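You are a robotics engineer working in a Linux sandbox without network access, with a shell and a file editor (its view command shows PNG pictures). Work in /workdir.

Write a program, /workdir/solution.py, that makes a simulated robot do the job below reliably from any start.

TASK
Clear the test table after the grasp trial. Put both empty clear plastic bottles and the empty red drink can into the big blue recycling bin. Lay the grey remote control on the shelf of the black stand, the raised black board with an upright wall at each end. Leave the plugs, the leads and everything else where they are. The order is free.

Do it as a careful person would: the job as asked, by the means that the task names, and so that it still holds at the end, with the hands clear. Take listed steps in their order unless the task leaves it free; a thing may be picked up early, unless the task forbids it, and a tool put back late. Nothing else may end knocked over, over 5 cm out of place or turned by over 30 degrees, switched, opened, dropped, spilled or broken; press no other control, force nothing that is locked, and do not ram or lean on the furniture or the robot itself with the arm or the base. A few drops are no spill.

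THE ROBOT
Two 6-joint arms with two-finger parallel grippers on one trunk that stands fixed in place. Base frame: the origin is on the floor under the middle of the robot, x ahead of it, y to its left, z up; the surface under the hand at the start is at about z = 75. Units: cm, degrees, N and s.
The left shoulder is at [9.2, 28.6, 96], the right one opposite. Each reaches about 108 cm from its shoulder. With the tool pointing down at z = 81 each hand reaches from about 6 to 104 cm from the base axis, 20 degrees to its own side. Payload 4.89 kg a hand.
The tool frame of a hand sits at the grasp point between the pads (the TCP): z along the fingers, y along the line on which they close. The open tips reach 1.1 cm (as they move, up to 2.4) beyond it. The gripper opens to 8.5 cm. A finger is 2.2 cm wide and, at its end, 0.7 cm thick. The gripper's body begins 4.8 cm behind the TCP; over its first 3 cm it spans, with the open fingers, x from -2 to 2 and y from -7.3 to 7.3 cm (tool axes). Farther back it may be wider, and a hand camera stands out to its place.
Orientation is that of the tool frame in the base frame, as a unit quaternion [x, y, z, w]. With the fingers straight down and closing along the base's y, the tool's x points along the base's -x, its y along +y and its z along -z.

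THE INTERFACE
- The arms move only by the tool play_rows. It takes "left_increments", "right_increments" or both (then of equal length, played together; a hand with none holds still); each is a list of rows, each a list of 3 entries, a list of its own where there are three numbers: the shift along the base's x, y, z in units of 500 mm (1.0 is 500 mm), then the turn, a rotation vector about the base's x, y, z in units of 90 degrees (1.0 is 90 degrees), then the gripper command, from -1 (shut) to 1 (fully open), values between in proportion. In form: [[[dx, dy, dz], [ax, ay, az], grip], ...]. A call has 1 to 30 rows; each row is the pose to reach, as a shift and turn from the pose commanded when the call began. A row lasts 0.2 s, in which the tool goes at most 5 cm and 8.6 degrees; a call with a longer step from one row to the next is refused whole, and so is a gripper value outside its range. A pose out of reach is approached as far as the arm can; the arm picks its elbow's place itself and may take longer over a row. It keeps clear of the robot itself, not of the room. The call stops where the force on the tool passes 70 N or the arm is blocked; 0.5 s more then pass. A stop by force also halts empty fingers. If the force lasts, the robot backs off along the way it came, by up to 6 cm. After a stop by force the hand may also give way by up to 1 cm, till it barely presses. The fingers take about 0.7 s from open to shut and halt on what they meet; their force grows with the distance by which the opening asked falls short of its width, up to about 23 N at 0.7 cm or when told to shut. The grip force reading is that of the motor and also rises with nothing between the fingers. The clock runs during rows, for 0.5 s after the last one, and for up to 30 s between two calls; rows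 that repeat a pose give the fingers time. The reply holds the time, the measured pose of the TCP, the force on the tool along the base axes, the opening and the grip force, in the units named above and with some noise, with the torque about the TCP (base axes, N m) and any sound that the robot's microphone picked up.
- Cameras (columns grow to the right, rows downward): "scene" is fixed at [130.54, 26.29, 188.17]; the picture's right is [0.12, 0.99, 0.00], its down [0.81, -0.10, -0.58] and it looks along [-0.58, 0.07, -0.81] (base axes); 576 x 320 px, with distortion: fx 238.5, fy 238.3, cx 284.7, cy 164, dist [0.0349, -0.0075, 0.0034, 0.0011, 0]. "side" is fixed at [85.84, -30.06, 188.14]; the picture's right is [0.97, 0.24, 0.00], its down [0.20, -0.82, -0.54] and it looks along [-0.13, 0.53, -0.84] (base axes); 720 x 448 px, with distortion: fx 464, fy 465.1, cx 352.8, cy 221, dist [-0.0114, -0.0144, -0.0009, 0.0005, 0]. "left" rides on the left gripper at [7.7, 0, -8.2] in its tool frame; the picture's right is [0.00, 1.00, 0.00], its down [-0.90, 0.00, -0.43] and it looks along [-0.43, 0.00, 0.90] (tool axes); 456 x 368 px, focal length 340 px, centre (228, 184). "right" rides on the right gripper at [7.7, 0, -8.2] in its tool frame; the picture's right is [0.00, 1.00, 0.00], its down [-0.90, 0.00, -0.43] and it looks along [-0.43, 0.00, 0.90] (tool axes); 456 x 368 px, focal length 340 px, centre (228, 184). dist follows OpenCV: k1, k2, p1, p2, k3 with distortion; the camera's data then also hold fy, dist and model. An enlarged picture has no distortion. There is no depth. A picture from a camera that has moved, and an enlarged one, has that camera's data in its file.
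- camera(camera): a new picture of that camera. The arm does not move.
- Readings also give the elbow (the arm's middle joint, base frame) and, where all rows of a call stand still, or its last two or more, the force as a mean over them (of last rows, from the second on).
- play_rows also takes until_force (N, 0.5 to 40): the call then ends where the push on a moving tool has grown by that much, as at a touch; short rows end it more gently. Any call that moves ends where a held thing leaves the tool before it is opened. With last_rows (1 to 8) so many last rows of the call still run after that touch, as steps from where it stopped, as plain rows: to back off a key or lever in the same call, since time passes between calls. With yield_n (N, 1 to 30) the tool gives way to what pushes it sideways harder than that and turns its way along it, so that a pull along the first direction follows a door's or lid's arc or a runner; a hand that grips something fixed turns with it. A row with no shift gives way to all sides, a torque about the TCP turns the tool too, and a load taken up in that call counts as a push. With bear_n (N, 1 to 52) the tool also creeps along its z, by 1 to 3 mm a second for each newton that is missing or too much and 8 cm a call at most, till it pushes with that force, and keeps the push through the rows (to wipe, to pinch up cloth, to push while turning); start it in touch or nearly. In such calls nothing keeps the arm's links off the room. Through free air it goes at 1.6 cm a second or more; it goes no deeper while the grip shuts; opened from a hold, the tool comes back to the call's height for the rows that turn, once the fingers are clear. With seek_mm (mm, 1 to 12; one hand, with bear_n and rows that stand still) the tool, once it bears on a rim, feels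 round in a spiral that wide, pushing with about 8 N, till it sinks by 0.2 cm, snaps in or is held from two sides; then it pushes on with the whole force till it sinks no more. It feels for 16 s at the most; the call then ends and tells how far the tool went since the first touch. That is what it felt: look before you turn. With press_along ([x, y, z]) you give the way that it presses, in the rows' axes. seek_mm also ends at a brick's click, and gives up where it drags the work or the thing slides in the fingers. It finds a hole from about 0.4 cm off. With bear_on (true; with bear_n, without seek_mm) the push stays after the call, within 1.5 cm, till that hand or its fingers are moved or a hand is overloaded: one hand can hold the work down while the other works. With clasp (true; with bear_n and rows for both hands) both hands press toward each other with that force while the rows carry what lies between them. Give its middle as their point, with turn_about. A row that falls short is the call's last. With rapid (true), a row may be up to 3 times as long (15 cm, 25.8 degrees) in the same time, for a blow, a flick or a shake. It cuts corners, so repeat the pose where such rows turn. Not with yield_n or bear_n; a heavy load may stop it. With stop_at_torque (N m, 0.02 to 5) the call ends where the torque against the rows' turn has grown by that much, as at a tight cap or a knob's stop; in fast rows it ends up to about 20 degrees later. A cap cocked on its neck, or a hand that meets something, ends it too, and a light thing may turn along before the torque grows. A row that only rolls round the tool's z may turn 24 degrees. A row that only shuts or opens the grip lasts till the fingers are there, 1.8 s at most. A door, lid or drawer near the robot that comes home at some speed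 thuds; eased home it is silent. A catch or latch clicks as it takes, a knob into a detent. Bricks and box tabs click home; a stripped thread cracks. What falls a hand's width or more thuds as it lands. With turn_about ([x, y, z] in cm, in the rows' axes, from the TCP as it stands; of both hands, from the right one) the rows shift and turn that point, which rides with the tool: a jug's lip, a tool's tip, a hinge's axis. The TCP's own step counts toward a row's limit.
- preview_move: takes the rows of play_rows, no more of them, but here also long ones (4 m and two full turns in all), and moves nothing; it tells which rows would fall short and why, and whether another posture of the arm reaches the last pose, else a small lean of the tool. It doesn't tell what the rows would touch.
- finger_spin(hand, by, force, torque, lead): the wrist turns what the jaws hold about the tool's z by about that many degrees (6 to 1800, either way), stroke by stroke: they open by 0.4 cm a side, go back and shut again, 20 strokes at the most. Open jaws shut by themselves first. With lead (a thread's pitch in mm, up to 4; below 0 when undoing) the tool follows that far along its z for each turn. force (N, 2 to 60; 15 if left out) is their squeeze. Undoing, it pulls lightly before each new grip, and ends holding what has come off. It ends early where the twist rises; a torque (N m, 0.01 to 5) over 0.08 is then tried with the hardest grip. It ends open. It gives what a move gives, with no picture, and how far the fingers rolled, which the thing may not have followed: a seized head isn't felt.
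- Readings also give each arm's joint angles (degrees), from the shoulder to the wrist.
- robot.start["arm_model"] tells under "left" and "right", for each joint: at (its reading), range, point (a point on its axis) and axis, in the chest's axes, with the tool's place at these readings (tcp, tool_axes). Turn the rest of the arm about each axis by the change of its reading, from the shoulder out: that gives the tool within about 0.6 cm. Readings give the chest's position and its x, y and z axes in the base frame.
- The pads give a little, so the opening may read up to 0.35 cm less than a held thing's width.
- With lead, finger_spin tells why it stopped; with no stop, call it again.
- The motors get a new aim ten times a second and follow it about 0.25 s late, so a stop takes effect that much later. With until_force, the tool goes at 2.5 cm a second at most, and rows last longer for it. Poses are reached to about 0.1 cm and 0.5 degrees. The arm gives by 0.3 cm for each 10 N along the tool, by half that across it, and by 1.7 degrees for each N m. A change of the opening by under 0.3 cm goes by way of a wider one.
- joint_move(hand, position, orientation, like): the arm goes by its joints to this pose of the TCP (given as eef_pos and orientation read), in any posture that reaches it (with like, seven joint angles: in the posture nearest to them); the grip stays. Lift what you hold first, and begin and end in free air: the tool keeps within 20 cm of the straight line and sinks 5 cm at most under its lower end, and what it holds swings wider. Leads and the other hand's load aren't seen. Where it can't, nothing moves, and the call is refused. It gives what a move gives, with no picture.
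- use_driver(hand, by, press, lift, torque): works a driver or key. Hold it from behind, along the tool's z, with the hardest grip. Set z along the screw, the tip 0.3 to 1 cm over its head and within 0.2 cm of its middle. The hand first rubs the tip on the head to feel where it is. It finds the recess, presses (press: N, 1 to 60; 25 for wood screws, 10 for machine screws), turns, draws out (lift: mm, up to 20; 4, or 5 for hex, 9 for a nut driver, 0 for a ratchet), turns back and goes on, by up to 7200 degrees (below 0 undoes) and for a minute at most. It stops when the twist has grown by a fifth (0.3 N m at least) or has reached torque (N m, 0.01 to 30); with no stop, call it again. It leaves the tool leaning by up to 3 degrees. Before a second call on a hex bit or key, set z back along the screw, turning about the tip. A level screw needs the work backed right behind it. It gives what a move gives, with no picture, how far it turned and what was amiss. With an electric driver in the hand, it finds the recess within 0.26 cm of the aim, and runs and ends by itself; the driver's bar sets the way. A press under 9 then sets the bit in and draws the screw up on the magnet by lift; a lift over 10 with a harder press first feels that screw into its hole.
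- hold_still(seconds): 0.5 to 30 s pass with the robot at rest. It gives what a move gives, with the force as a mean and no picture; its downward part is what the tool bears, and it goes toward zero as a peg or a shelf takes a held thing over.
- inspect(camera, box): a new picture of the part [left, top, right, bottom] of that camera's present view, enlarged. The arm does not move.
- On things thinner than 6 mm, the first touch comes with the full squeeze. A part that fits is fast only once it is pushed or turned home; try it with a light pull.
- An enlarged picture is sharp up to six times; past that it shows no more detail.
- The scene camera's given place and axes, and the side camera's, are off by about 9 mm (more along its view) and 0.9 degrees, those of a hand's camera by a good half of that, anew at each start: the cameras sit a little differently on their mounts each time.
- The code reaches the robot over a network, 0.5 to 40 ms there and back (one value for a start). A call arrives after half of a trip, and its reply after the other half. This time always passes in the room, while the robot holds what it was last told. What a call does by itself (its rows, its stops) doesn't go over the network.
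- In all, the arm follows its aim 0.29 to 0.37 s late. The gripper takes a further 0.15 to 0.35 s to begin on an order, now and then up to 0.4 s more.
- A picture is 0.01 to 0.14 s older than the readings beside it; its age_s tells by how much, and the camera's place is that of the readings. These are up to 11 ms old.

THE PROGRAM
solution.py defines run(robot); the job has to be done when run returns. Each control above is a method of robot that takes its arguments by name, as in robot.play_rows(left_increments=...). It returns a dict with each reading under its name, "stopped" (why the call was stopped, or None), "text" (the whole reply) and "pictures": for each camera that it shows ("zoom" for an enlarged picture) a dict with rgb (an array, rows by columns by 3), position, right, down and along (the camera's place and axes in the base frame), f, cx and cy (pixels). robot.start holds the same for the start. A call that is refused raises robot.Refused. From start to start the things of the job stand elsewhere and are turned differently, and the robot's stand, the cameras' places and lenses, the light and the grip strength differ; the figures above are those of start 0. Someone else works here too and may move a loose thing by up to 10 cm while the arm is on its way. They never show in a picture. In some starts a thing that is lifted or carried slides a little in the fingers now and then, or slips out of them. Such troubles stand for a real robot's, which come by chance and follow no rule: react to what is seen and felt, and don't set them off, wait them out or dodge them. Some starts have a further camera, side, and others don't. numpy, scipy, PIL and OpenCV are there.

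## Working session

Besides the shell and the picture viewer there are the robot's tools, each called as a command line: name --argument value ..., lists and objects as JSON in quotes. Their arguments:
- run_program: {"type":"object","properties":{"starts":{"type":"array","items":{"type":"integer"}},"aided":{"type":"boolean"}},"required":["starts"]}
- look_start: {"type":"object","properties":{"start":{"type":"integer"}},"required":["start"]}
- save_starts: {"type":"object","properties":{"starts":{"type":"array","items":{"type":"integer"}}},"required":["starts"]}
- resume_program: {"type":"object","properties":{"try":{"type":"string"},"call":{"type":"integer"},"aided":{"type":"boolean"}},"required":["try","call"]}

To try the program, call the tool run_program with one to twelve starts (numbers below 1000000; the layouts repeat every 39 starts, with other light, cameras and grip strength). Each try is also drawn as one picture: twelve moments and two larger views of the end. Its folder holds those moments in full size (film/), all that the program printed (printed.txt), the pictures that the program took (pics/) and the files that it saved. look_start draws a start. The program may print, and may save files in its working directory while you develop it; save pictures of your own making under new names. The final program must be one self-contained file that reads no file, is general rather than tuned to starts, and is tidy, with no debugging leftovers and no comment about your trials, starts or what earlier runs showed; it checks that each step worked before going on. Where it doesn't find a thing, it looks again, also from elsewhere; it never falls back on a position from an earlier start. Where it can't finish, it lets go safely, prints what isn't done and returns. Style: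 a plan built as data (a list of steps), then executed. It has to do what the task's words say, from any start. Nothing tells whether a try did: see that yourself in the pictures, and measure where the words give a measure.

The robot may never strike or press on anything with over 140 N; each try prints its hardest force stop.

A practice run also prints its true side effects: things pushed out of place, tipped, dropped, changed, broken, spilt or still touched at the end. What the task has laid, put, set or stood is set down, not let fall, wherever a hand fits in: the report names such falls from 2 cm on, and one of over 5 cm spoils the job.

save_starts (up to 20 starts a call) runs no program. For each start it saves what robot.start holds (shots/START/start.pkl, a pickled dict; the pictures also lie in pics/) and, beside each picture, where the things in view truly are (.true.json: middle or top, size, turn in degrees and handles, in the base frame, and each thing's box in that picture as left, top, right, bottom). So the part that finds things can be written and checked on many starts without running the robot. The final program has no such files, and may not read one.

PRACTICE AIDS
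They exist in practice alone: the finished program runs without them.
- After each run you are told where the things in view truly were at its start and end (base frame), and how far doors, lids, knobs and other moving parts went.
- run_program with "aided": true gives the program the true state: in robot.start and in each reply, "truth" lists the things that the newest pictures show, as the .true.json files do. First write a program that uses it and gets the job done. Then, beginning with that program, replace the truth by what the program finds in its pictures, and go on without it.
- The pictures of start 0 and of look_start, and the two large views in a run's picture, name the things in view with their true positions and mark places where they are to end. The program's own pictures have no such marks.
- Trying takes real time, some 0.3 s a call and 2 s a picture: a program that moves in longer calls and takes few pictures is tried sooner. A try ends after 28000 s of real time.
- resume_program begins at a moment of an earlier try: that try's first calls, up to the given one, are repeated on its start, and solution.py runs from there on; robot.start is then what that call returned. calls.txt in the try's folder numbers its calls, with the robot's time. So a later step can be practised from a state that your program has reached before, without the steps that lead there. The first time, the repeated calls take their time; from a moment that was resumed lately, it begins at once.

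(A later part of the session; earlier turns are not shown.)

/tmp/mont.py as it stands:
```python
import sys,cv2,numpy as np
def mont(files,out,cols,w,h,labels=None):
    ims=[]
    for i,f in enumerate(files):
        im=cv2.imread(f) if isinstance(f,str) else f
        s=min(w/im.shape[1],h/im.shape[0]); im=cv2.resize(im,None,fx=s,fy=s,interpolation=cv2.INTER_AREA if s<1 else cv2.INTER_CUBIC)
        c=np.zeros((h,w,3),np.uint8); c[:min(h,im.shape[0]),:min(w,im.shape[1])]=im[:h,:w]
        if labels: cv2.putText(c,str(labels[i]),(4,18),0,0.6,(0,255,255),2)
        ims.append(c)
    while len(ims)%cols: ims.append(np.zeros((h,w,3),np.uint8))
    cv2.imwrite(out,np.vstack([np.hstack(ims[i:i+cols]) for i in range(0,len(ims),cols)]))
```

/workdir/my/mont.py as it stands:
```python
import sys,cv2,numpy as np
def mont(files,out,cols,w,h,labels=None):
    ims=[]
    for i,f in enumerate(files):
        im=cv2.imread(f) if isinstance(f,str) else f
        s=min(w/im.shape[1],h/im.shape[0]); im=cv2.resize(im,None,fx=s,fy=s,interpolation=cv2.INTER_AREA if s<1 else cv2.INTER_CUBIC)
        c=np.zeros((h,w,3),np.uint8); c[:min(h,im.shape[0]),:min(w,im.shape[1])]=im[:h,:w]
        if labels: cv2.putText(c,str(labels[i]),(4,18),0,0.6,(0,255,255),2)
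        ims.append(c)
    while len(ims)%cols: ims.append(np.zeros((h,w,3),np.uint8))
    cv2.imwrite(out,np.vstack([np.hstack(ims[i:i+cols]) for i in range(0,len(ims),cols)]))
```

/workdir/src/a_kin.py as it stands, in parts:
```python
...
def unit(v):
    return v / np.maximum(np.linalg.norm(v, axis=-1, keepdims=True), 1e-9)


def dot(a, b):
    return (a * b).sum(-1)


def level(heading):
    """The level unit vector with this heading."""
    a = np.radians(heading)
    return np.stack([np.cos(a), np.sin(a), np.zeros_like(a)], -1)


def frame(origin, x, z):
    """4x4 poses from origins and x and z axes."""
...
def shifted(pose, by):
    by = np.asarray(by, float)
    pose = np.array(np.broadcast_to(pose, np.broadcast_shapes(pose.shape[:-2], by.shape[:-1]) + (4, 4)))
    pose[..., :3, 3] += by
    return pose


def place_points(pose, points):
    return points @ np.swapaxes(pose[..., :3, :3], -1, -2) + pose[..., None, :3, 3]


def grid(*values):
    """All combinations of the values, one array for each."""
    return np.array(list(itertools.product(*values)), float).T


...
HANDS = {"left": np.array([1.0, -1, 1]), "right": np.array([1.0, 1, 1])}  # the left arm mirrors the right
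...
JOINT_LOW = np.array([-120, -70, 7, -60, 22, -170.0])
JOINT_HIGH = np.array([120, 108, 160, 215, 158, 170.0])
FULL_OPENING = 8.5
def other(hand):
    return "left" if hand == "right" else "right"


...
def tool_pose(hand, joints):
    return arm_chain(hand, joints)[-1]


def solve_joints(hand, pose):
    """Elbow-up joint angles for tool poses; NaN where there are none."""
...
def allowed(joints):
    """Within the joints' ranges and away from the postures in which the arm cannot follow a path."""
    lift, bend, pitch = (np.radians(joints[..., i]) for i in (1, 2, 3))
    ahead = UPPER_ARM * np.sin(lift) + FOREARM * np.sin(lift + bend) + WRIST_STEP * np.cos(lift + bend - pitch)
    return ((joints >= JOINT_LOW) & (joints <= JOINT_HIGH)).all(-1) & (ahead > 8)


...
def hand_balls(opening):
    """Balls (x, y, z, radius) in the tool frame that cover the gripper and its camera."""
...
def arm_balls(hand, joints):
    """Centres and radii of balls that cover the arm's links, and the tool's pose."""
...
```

View /workdir/my/m.png

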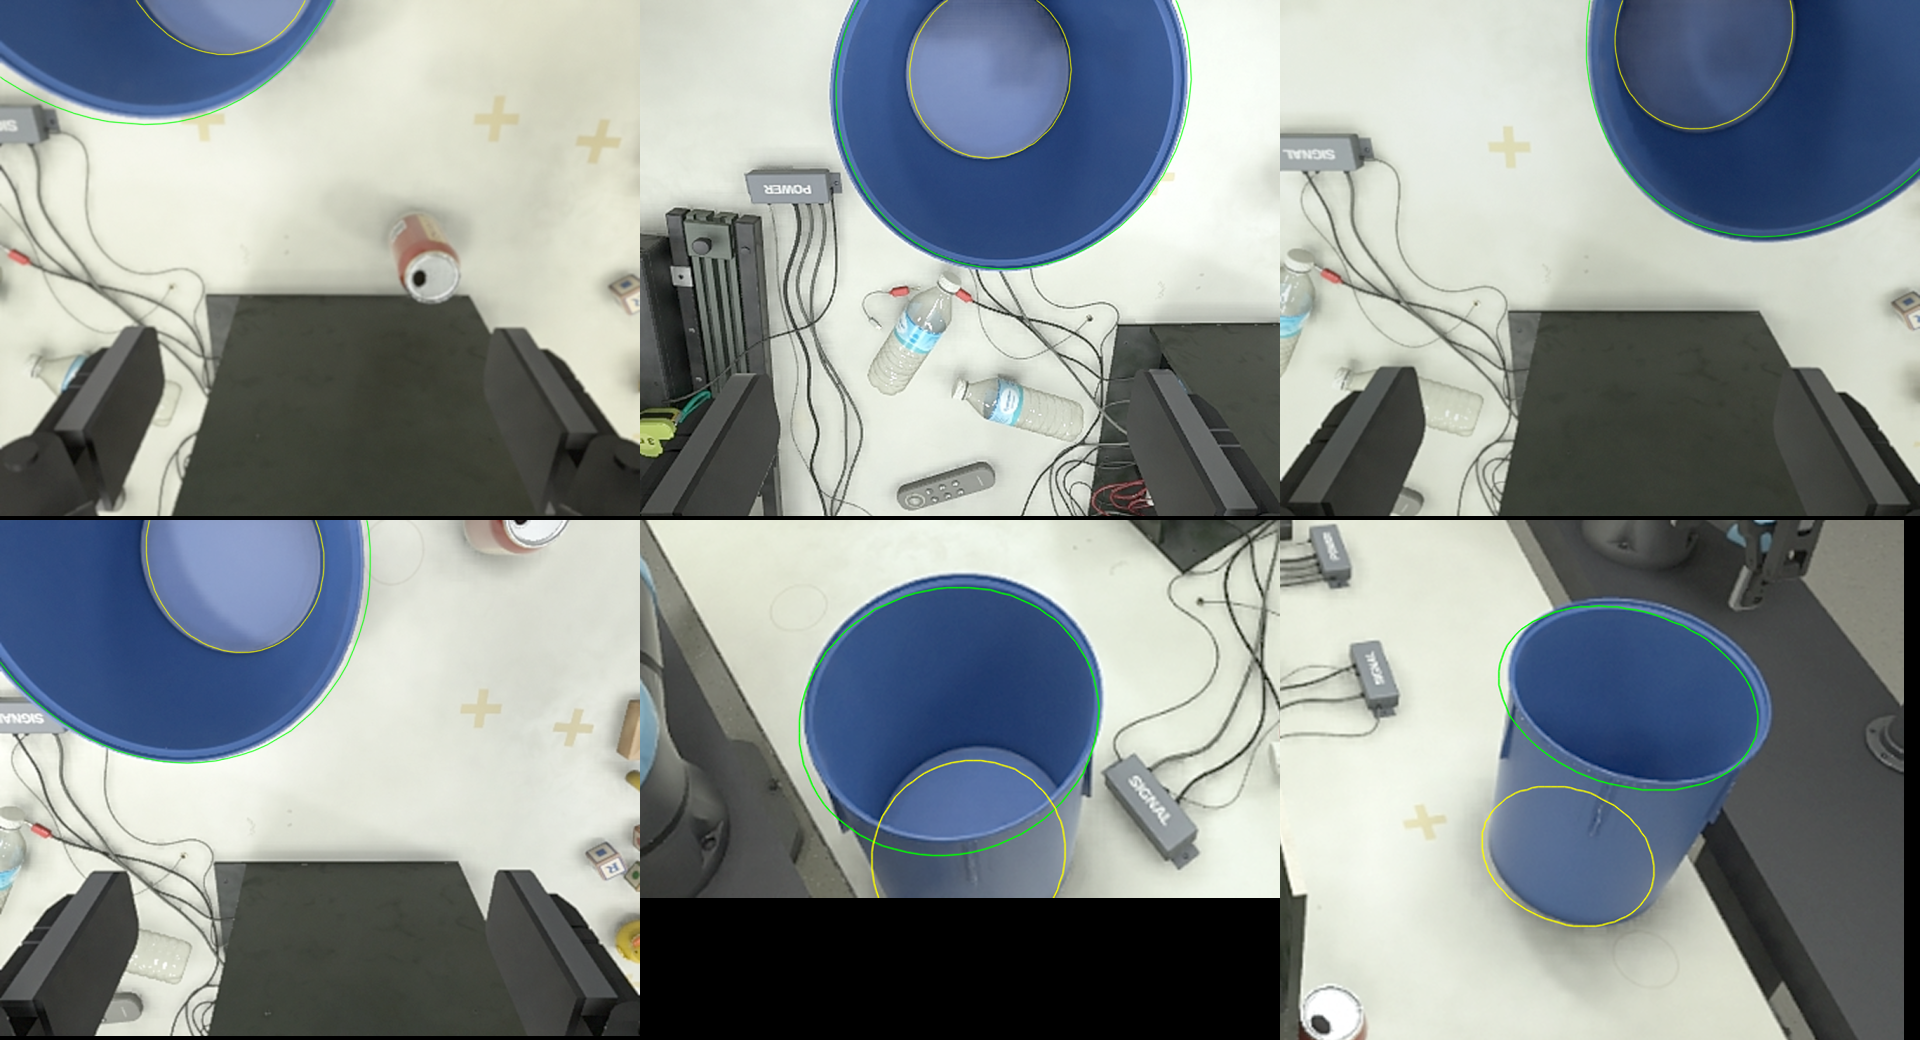

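View /workdir/my/wire.png

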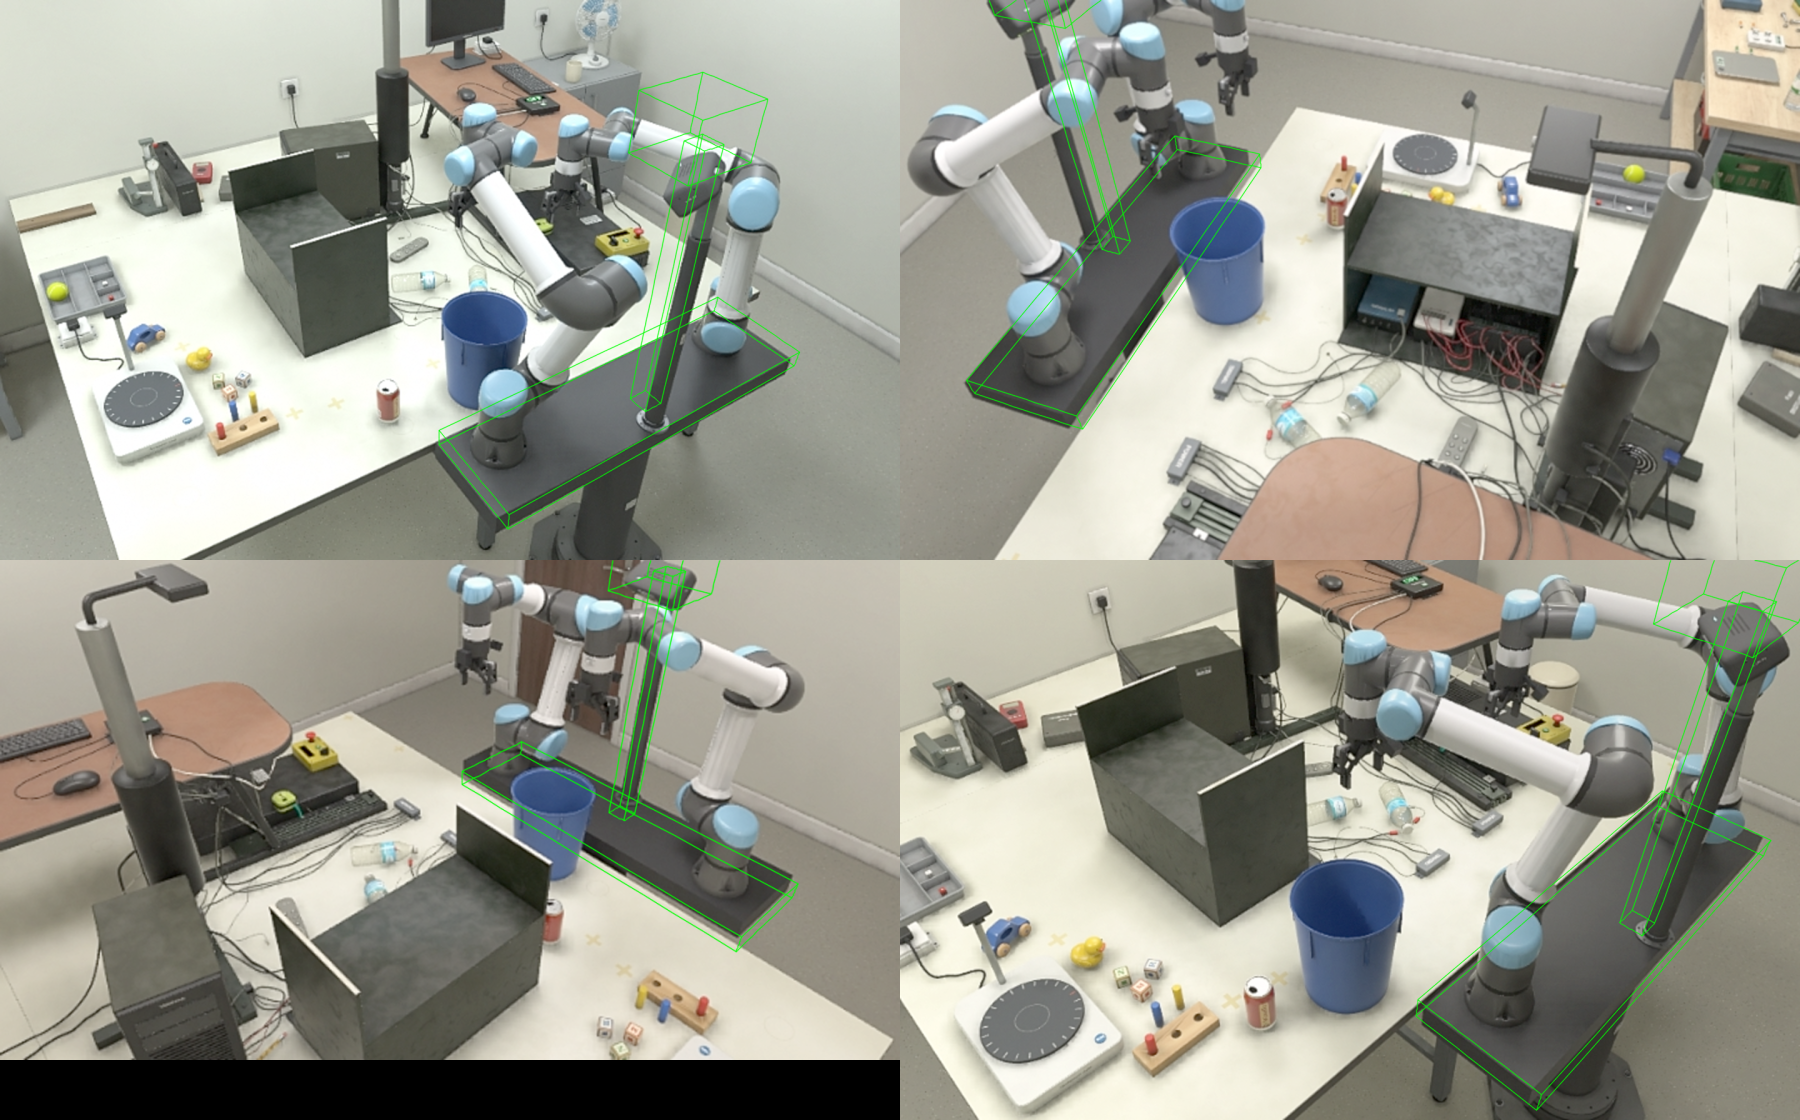

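```bash
cd /workdir/src; cat > b_world.py <<'E'


# ---------------------------------------------------------------- the things and the room

TABLE = 75.0
BIN_HEIGHT, BIN_RIM, BIN_FOOT, BIN_FLOOR = 27.0, 12.0, 9.5, TABLE + 0.7
SHELF_HEIGHT, SHELF_LENGTH, SHELF_WIDTH, WALL_HEIGHT = 25.6, 51.6, 30.0, 40.6

# A thing's frame lies in its middle, with x along its length (toward the cap or the lid).
# Outlines give the radius, or the remote's half width, along x.
OUTLINES = {
    "bottle": np.array([(-10.15, 2.7), (-9.4, 3.2), (3.8, 3.2), (5.6, 2.6), (7.4, 1.4), (8.4, 1.4), (8.5, 1.55),
                        (10.15, 1.55)]),
    "can": np.array([(-6.1, 2.6), (-5.3, 3.3), (4.6, 3.3), (5.8, 2.7), (6.1, 2.7)]),
    "remote": np.array([(-9.2, 1.0), (-8.5, 2.0), (-7.5, 2.5), (-6.5, 2.65), (6.5, 2.65), (7.5, 2.5), (8.5, 2.0),
                        (9.2, 1.0)]),
}
REMOTE_THICKNESS = 1.9
BALLS = {
    "bottle": np.array([(x, 0, 0, 3.3) for x in (-7.2, -4.5, -2, 0.5, 3.2)] + [(6.5, 0, 0, 2.1), (8.9, 0, 0, 1.6)]),
    "can": np.array([(x, 0, 0, 3.4) for x in (-3, -1, 1, 3)]),
    "remote": np.array([(x, y, 0, 1.05) for x in np.linspace(-8.1, 8.1, 7) for y in (-1.6, 1.6)]),
}

# Boxes (x from, to, y from, to, height from, to) to keep out of, measured from the foot of the stand's middle.
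FURNITURE = np.array([
    (-27.1, -25.7, -15.2, 15.2, 0, 40.8),   # the stand's near wall
    (25.7, 27.1, -15.2, 15.2, 0, 40.8),     # its far wall
    (-27, 27, -15.2, 15.2, 0, 25.6),        # its shelf and what is under it
    (-27, 27, -21, -15, 0, 2),              # its base plate
    (-8, 27, -22, -15, 0, 10),              # the leads that hang out of it
    (-21, 100, -126, -68, 35, 41),          # the raised desk
    (-8, 30, -130, -73, 0, 41),             # its struts
    (5, 20, -74, -65, 20, 42),              # the leads that hang from it
    (-46, 15, -131, -71, 0, 10),            # the rails and the box under it
    (-47, -31, -128, -102, 0, 20),          # the stop button
    (26, 41, -59, -43, 0, 100),             # the pole
    (24, 35, -82, -22, 0, 5),               # its rail
    (31, 80, -50, 0, 0, 40),                # the computer
    (-52.5, -46, -47, -33.5, 0, 3),         # the two junction boxes
    (-52.5, -46, -71.5, -58, 0, 3),
    (-52.5, -39, 33, 54, 0, 10),            # the toys and the turntable
    (-35, 12, 32, 82, 0, 8),
    (-42, -6, 49, 82, 0, 6),
    (-18, -4, 60, 74, 0, 36),
], float)
# The robot's own plate, shoulders and mast, in the base frame (heights from the table).
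TRUNK = np.array([(-16, 17.5, -56, 56, -10, 5), (-1.5, 13.5, -49.5, -34.5, 0, 15), (-1.5, 13.5, 34.5, 49.5, 0, 15),
                  (-13, -5, -4, 4, 0, 80), (-17, 2, -12, 12, 70, 92)], float)
ARM_MARGIN, HAND_MARGIN, SELF_MARGIN = 1.5, 0.5, 2.5


@dataclass(eq=False)
class Thing:
    kind: str
    pose: np.ndarray

    @property
    def middle(self):
        return self.pose[:3, 3]

    @property
    def axis(self):
        return self.pose[:3, 0]

    @property
    def standing(self):
        return abs(self.axis[2]) > 0.7


def box_distance(points, boxes):
    nearest = np.full(points.shape[:-1], np.inf, points.dtype)
    x, y, z = (np.ascontiguousarray(points[..., i]) for i in range(3))
    for x0, x1, y0, y1, z0, z1 in boxes.tolist():
        a, b, c = np.maximum(x0 - x, x - x1), np.maximum(y0 - y, y - y1), np.maximum(z0 - z, z - z1)
        outside = np.sqrt(np.maximum(a, 0) ** 2 + np.maximum(b, 0) ** 2 + np.maximum(c, 0) ** 2)
        nearest = np.minimum(nearest, outside + np.minimum(np.maximum(np.maximum(a, b), c), 0))
    return nearest


def ball_distance(points, centres, radii):
    squares = dot(points, points)[..., None] - 2 * points @ np.swapaxes(centres, -1, -2)
    return (np.sqrt(np.maximum(squares + dot(centres, centres)[..., None, :], 0)) - radii).min(-1)


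def bin_distance(points, spot):
    """Distance from the wall of the bin that stands at this spot."""
    radius, height = np.hypot(points[..., 0] - spot[0], points[..., 1] - spot[1]), points[..., 2] - TABLE
    on_wall = np.clip(height, 0, BIN_HEIGHT - 0.3)
    wall = BIN_FOOT + 0.4 + (BIN_RIM - BIN_FOOT - 0.8) * on_wall / BIN_HEIGHT
    return np.hypot(radius - wall, height - on_wall) - 0.45


@dataclass
class World:
    """What is known of the room."""
    stand: np.ndarray = None
    bin: np.ndarray = None
    things: list = field(default_factory=list)
    joints: dict = field(default_factory=dict)

    def without(self, thing):
        return replace(self, things=[t for t in self.things if t is not thing])

    def distance(self, points):
        """Distance from the furniture, the bin and the loose things."""
        above = (points - TABLE * Z).astype(np.float32)
        if self.stand is None:
            nearest = box_distance(above, np.array([(60, 200, -200, 200, 0, 43), (15, 60, -200, 200, 0, 28)]))
        else:
            nearest = box_distance(place_points(np.linalg.inv(self.stand), points).astype(np.float32), FURNITURE)
        if self.bin is not None:
            nearest = np.minimum(nearest, bin_distance(points, self.bin))
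        for thing in self.things:
            balls = BALLS[thing.kind]
            nearest = np.minimum(nearest, ball_distance(points, place_points(thing.pose, balls[:, :3]), balls[:, 3]))
        return np.minimum(nearest, box_distance(above, TRUNK))

    def clearance(self, hand, joints, opening=FULL_OPENING, load=None):
        """The room to spare in each posture, beyond the margins. load: balls in the tool frame."""
        joints = np.asarray(joints, float)
        spare = np.full(joints.shape[:-1], -99.0)
        valid = allowed(joints)
        if valid.any():
            parts = np.array_split(joints[valid], valid.sum() // 400 + 1)
            spare[valid] = np.concatenate([self._clearance(hand, part, opening, load) for part in parts])
        return spare

    def _clearance(self, hand, joints, opening, load):
        links, link_radii, tool = arm_balls(hand, joints)
        balls = hand_balls(opening)
        margins = np.where(balls[:, 3] < 1, 0, HAND_MARGIN)  # the fingertips may come close
        if load is not None:
            balls, margins = np.vstack([balls, load]), np.r_[margins, np.zeros(len(load))]
        gripper = place_points(tool, balls[:, :3])
        points, radii = np.concatenate([links, gripper], 1), np.r_[link_radii, balls[:, 3]]
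        room = np.minimum(self.distance(points), points[..., 2] - TABLE) - radii
        room -= np.r_[np.full(len(link_radii), ARM_MARGIN), margins]
        idle, idle_radii, idle_tool = arm_balls(other(hand), self.joints[other(hand)])
        idle = np.vstack([idle, place_points(idle_tool, np.array([(0, 0, -14.0), (0, 0, -5)]))])
        to_idle = ball_distance(points, idle, np.r_[idle_radii, 10, 9]) - radii - 2 * SELF_MARGIN
        near = len(link_radii) - 14  # the shoulder, the upper arm, the elbow and the forearm
        to_own = ball_distance(gripper, links[:, :near], link_radii[:near]) - balls[:, 3] - SELF_MARGIN
        return np.concatenate([room[:, 2:], to_idle, to_own], 1).min(1)


# ---------------------------------------------------------------- paths

SWEEP = np.array([1.5, 1.5, 1.0, 0.6, 0.5, 0.3])  # cm that the hand or its load moves for a degree of each joint


def joint_line(a, b, step=1.5):
    return np.linspace(a, b, int(np.linalg.norm((b - a) * SWEEP) / step) + 2)


def find_path(start, goal, clearance, rng):
    """Joint waypoints from start to goal with room to spare all along, or None."""
    ends = clearance(np.array([start, goal]))
    if ends[1] < -0.5:
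        return None
    for margin in (4.0, 2.0, 0.5):
        def free(a, b):
            line = joint_line(a, b)
            # the wanted margin fades toward ends that have less
            ramps = [end - 0.3 + 0.15 * np.maximum(np.linalg.norm((line - q) * SWEEP, axis=1) - 3, 0)
                     for end, q in zip(ends, (start, goal))]
            return (clearance(line) >= np.minimum(margin, np.minimum(*ramps))).all()

        path = [start, goal] if free(start, goal) else grow_trees(start, goal, free, rng)
        if path:
            return shorten(path, free, rng)
    return None


def grow_trees(start, goal, free, rng):
    """Random trees from both ends, until they meet."""
    trees = [[[start]], [[goal]]]
    for turn in range(250):
        grown, facing = trees[turn % 2], trees[1 - turn % 2]
        aim = start + rng.random() * (goal - start) + rng.normal(0, 10 + turn / 6, 6) - (0, 12, 0, 0, 0, 0)
        aim = np.clip(aim, JOINT_LOW, JOINT_HIGH)
        branch = min(grown, key=lambda b: np.linalg.norm((b[-1] - aim) * SWEEP))
        node = branch[-1] + (aim - branch[-1]) * min(1, 25 / np.linalg.norm((aim - branch[-1]) * SWEEP))
        if free(branch[-1], node):
            grown.append(branch + [node])
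            mate = min(facing, key=lambda b: np.linalg.norm((b[-1] - node) * SWEEP))
            if free(node, mate[-1]):
                path = grown[-1] + mate[::-1]
                return path[::-1] if turn % 2 else path
    return None


def shorten(path, free, rng):
    """Drops the waypoints that are not needed and draws the others toward the straight line."""
    for _ in range(12):
        i = 1
        while i < len(path) - 1:
            before, here, after = path[i - 1:i + 2]
            if free(before, after):
                del path[i]
                continue
            lengths = [np.linalg.norm((q - here) * SWEEP) for q in (before, after)]
            straight = before + (after - before) * lengths[0] / sum(lengths)
            nearer = here + (straight - here) * rng.random(6) * 0.7
            if free(before, nearer) and free(nearer, after):
                path[i] = nearer
            i += 1
    return path
E
cat > c_body.py <<'E'


# ---------------------------------------------------------------- driving the robot

class Trouble(Exception):
    """A step did not work as planned."""


def pose_line(a, b, shares):
    """The poses that lie these shares of the way from a to b."""
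    turn = Rotation.from_matrix(b[:3, :3] @ a[:3, :3].T).as_rotvec()
    poses = shifted(a, np.outer(shares, b[:3, 3] - a[:3, 3]))
    poses[:, :3, :3] = Rotation.from_rotvec(np.outer(shares, turn)).as_matrix() @ a[:3, :3]
    return poses


def steps_of(poses):
    """The shift and the turn from each pose to the next."""
    turns = Rotation.from_matrix(poses[1:, :3, :3] @ np.swapaxes(poses[:-1, :3, :3], 1, 2))
    return np.linalg.norm(np.diff(poses[:, :3, 3], axis=0), axis=1), np.degrees(turns.magnitude())


def eased(rows):
    """Shares of a way of so many full-speed rows, with a soft start and end."""
    speeds = np.r_[0.35, 0.7, np.ones(max(int(np.ceil(rows - 2.1)), 0)), 0.7, 0.35] if rows > 1 else np.ones(2)
    return np.cumsum(speeds) / speeds.sum()


class Body:
    """The robot's readings and moves, in poses and joint angles."""

    def __init__(self, robot):
        self.robot, self.readings = robot, dict(robot.start)
        self.grip = {hand: FULL_OPENING for hand in HANDS}

    def pose(self, hand):
        pose = np.eye(4)
        pose[:3, :3] = Rotation.from_quat(self.readings[hand + "_orientation"]).as_matrix()
        pose[:3, 3] = self.readings[hand + "_eef_pos"]
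        return pose

    def joints(self, hand):
        return np.delete(np.array(self.readings[hand + "_joint angles"], float), 2)

    def opening(self, hand):
        return self.readings[hand + "_opening"]

    def force(self, hand, seconds=0.5):
        self.readings.update(self.robot.hold_still(seconds=seconds))
        return np.array(self.readings[hand + "_mean force"])

    def play(self, hand, poses, **options):
        """Goes through the poses, one for each row. Returns why it was stopped, or None."""
        for first in range(0, len(poses), 30):
            here, part = self.pose(hand), poses[first:first + 30]
            shifts = (part[:, :3, 3] - here[:3, 3]) / 50
            turns = Rotation.from_matrix(part[:, :3, :3] @ here[:3, :3].T).as_rotvec(degrees=True) / 90
            grip = 2 * self.grip[hand] / FULL_OPENING - 1
            rows = [[shift.tolist(), turn.tolist(), grip] for shift, turn in zip(shifts, turns)]
            try:
                self.readings.update(self.robot.play_rows(**{hand + "_increments": rows}, **options))
            except self.robot.Refused as refusal:
                raise Trouble(f"a move was refused: {refusal}") from refusal
            if self.readings["stopped"]:
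                return self.readings["stopped"]
        return None

    def glide(self, hand, goal, step=2.5, **options):
        """A straight move of the tool, by at most step cm in a row."""
        shift, turn = steps_of(np.array([self.pose(hand), goal]))
        return self.play(hand, pose_line(self.pose(hand), goal, eased(max(shift[0] / step, turn[0] / 6))), **options)

    def follow(self, hand, path):
        """A move through joint waypoints."""
        rows = []
        for a, b in zip(path, path[1:]):
            line = joint_line(a, b, 0.5)
            shifts, turns = steps_of(tool_pose(hand, line))
            effort = np.r_[0, np.cumsum(np.maximum.reduce([shifts / 4, turns / 7, np.abs(np.diff(line, axis=0)).max(1) / 8]))]
            shares = np.interp(eased(effort[-1]) * effort[-1], effort, np.linspace(0, 1, len(line)))
            rows.append(tool_pose(hand, a + np.outer(shares, b - a)))
        return self.play(hand, np.concatenate(rows))

    def set_grip(self, hand, opening):
        self.grip[hand] = float(np.clip(opening, 0, FULL_OPENING))
        return self.play(hand, np.array([self.pose(hand)] * 2))
E
cat > z_probe.py <<'E'


import pickle
def truth_world(st):
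    w=World()
    for t in st['truth'] if isinstance(st['truth'],list) else st['truth']['things']:
        if t['name']=='black stand shelf': w.stand=frame([t['top'][0],t['top'][1],TABLE],X,Z)
        elif t['name']=='recycling bin': w.bin=np.array(t['centre'][:2])
        elif t['name']=='drink can': w.things.append(Thing('can',frame(t['centre'],Z,X)))
        elif t['name']=='water bottle': w.things.append(Thing('bottle',frame(t['centre'],level(t['yaw']-90.),Z)))
        else: w.things.append(Thing('remote',frame(t['centre'],level(t['yaw']*1.),Z)))
    return w
CAMERA=frame([7.7,0,-8.2],Y,unit(np.array([-.4304,0,.9027])))
def run(robot):
    b=Body(robot); w=truth_world(robot.start); rng=np.random.default_rng(0); log=[]
    def go(hand,q):
        w.joints={h:b.joints(h) for h in HANDS}
        p=find_path(b.joints(hand),q,lambda j:w.clearance(hand,j),rng)
        r=b.follow(hand,p); print(hand,len(p),r,(b.joints(hand)-q).round(1))
    def look(hand,pt,dist,tilt0=0,head0=None):
        w.joints={h:b.joints(h) for h in HANDS}
        tilt,head,roll=grid(range(0,61,10),range(0,360,20),range(0,360,20))
        z=np.sin(np.radians(tilt))[:,None]*level(head)-np.cos(np.radians(tilt))[:,None]*Z
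        x=unit(np.cross(z,level(roll)))
        T=frame(pt-dist*z,x,z)@np.linalg.inv(CAMERA)
        q=solve_joints(hand,T); c=w.clearance(hand,q)
        cost=np.where(c>1.5,abs(tilt-tilt0)+.05*np.linalg.norm(np.nan_to_num(q-b.joints(hand))*SWEEP,axis=1),np.inf)
        i=cost.argmin()
        if not np.isfinite(cost[i]): print('no view'); return
        go(hand,q[i]); r=robot.camera(camera=hand); log.append((b.pose(hand),r))
        r=robot.inspect(camera=hand,box=[114,92,342,276]); log.append((b.pose(hand),r))
    go('left',np.array([-30,-15,80,65,90,0.]))
    for t in w.things:
        if t.kind!='can':
            look('right',t.middle,36)
            look('right',t.middle,28,40)
    go('right',np.array([-30,-15,80,65,90,0.]))
    for t in w.things:
        if t.kind=='can':
            look('left',t.middle,30); look('left',t.middle,30,45)
    pickle.dump(log,open('log.pkl','wb'))
E
cat a_kin.py b_world.py c_body.py z_probe.py > ../solution.py
```

```text
(no output)
```

run_program --starts '[4]' --aided true

```text
start 4: the program ran to its end; ended at 61 s after 26 calls; force stops 0; side effects: none; picture: runs/004_start4/film.png
truly, at the start (base frame, cm): water bottle middle [69.4, -34.9, 78.1], turned -121.0 degrees; recycling bin middle [33.3, -5.3, 88.5], turned -83.0 degrees; water bottle middle [83.1, -19.7, 78.1], turned -21.0 degrees; drink can middle [29.0, 35.4, 81.1], turned -177.0 degrees; remote control middle [98.9, -30.6, 75.9], turned 88.0 degrees; black stand shelf top [96.8, 14.8, 100.6], turned -90.0 degrees
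truly, at the end (base frame, cm): water bottle middle [69.4, -34.9, 78.1], turned -121.0 degrees; recycling bin middle [33.3, -5.3, 88.5], turned -83.0 degrees; water bottle middle [83.1, -19.7, 78.1], turned -21.0 degrees; drink can middle [29.0, 35.4, 81.1], turned -177.0 degrees; remote control middle [98.9, -30.6, 75.9], turned 88.0 degrees; black stand shelf top [96.8, 14.8, 100.6], turned -90.0 degrees; wooden peg middle [56.7, 51.2, 78.5], turned -90.0 degrees; peg board middle [49.5, 57.0, 76.4], turned -88.0 degrees; wooden peg middle [56.0, 57.2, 78.5], turned -90.0 degrees; wooden peg middle [49.3, 63.0, 79.3], turned -90.0 degrees; letter block middle [65.5, 55.5, 76.7], turned -78.0 degrees; letter block middle [69.0, 50.0, 76.7], turned -55.0 degrees; turntable run button middle [58.8, 69.5, 79.0], slid to -0.0 (shut 0.0, open 0.2); letter block middle [72.0, 56.5, 76.7], turned -110.0 degrees
truly, parts that move: remote power button slides from 0 (shut) to 1 (open) mm: -0 at the start, -0 to -0 on the way, -0 at the end; remote brighter button slides from 0 (shut) to 1 (open) mm: -0 at the start, -0 to -0 on the way, -0 at the end; remote page one button slides from 0 (shut) to 1 (open) mm: -0 at the start, -0 to -0 on the way, -0 at the end; remote page three button slides from 0 (shut) to 1 (open) mm: -0 at the start, -0 to -0 on the way, -0 at the end; remote page two button slides from 0 (shut) to 1 (open) mm: -0 at the start, -0 to -0 on the way, -0 at the end; remote dimmer button slides from 0 (shut) to 1 (open) mm: -0 at the start, -0 to -0 on the way, -0 at the end; remote page four button slides from 0 (shut) to 1 (open) mm: -0 at the start, -0 to -0 on the way, -0 at the end; turntable run button slides from 0 (shut) to 2 (open) mm: -0 at the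 start, -0 to -0 on the way, -0 at the end
left 2 None [-0.1 -0.2  0.2  0.2 -0.1 -0.3]
right 2 None [ 0.  -0.  -0.  -0.2 -0.   0.1]
right 2 None [-0.   0.  -0.1 -0.1 -0.   0.2]
right 2 None [-0.1  0.  -0.1  0.1 -0.3 -0.5]
right 2 None [ 0.   0.1 -0.3 -0.5  0.3  0.2]
right 2 None [-0.1 -0.1  0.4  0.4 -0.4 -0.4]
right 2 None [-0.1 -0.1  0.2  0.1 -0.3  0.2]
right 3 None [ 0.   0.1 -0.1 -0.1  0.1  0. ]
left 2 None [ 0.1  0.1 -0.1 -0.2  0.1  0.6]
left 2 None [ 0.1  0.2 -0.2 -0.1  0.2 -0.1]
```

```bash
cd /workdir/my; python3 -c "
from mont import *
import glob
F=sorted(glob.glob('../runs/004_start4/pics/*.png'))[4:]
print(F)
mont(F,'m.png',4,456,368)
"
```

```text
['../runs/004_start4/pics/005_right.png', '../runs/004_start4/pics/006_zoom.png', '../runs/004_start4/pics/009_right.png', '../runs/004_start4/pics/010_zoom.png', '../runs/004_start4/pics/012_right.png', '../runs/004_start4/pics/013_zoom.png', '../runs/004_start4/pics/016_right.png', '../runs/004_start4/pics/017_zoom.png', '../runs/004_start4/pics/020_right.png', '../runs/004_start4/pics/021_zoom.png', '../runs/004_start4/pics/024_right.png', '../runs/004_start4/pics/025_zoom.png', '../runs/004_start4/pics/030_left.png', '../runs/004_start4/pics/031_zoom.png', '../runs/004_start4/pics/034_left.png', '../runs/004_start4/pics/035_zoom.png']
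```

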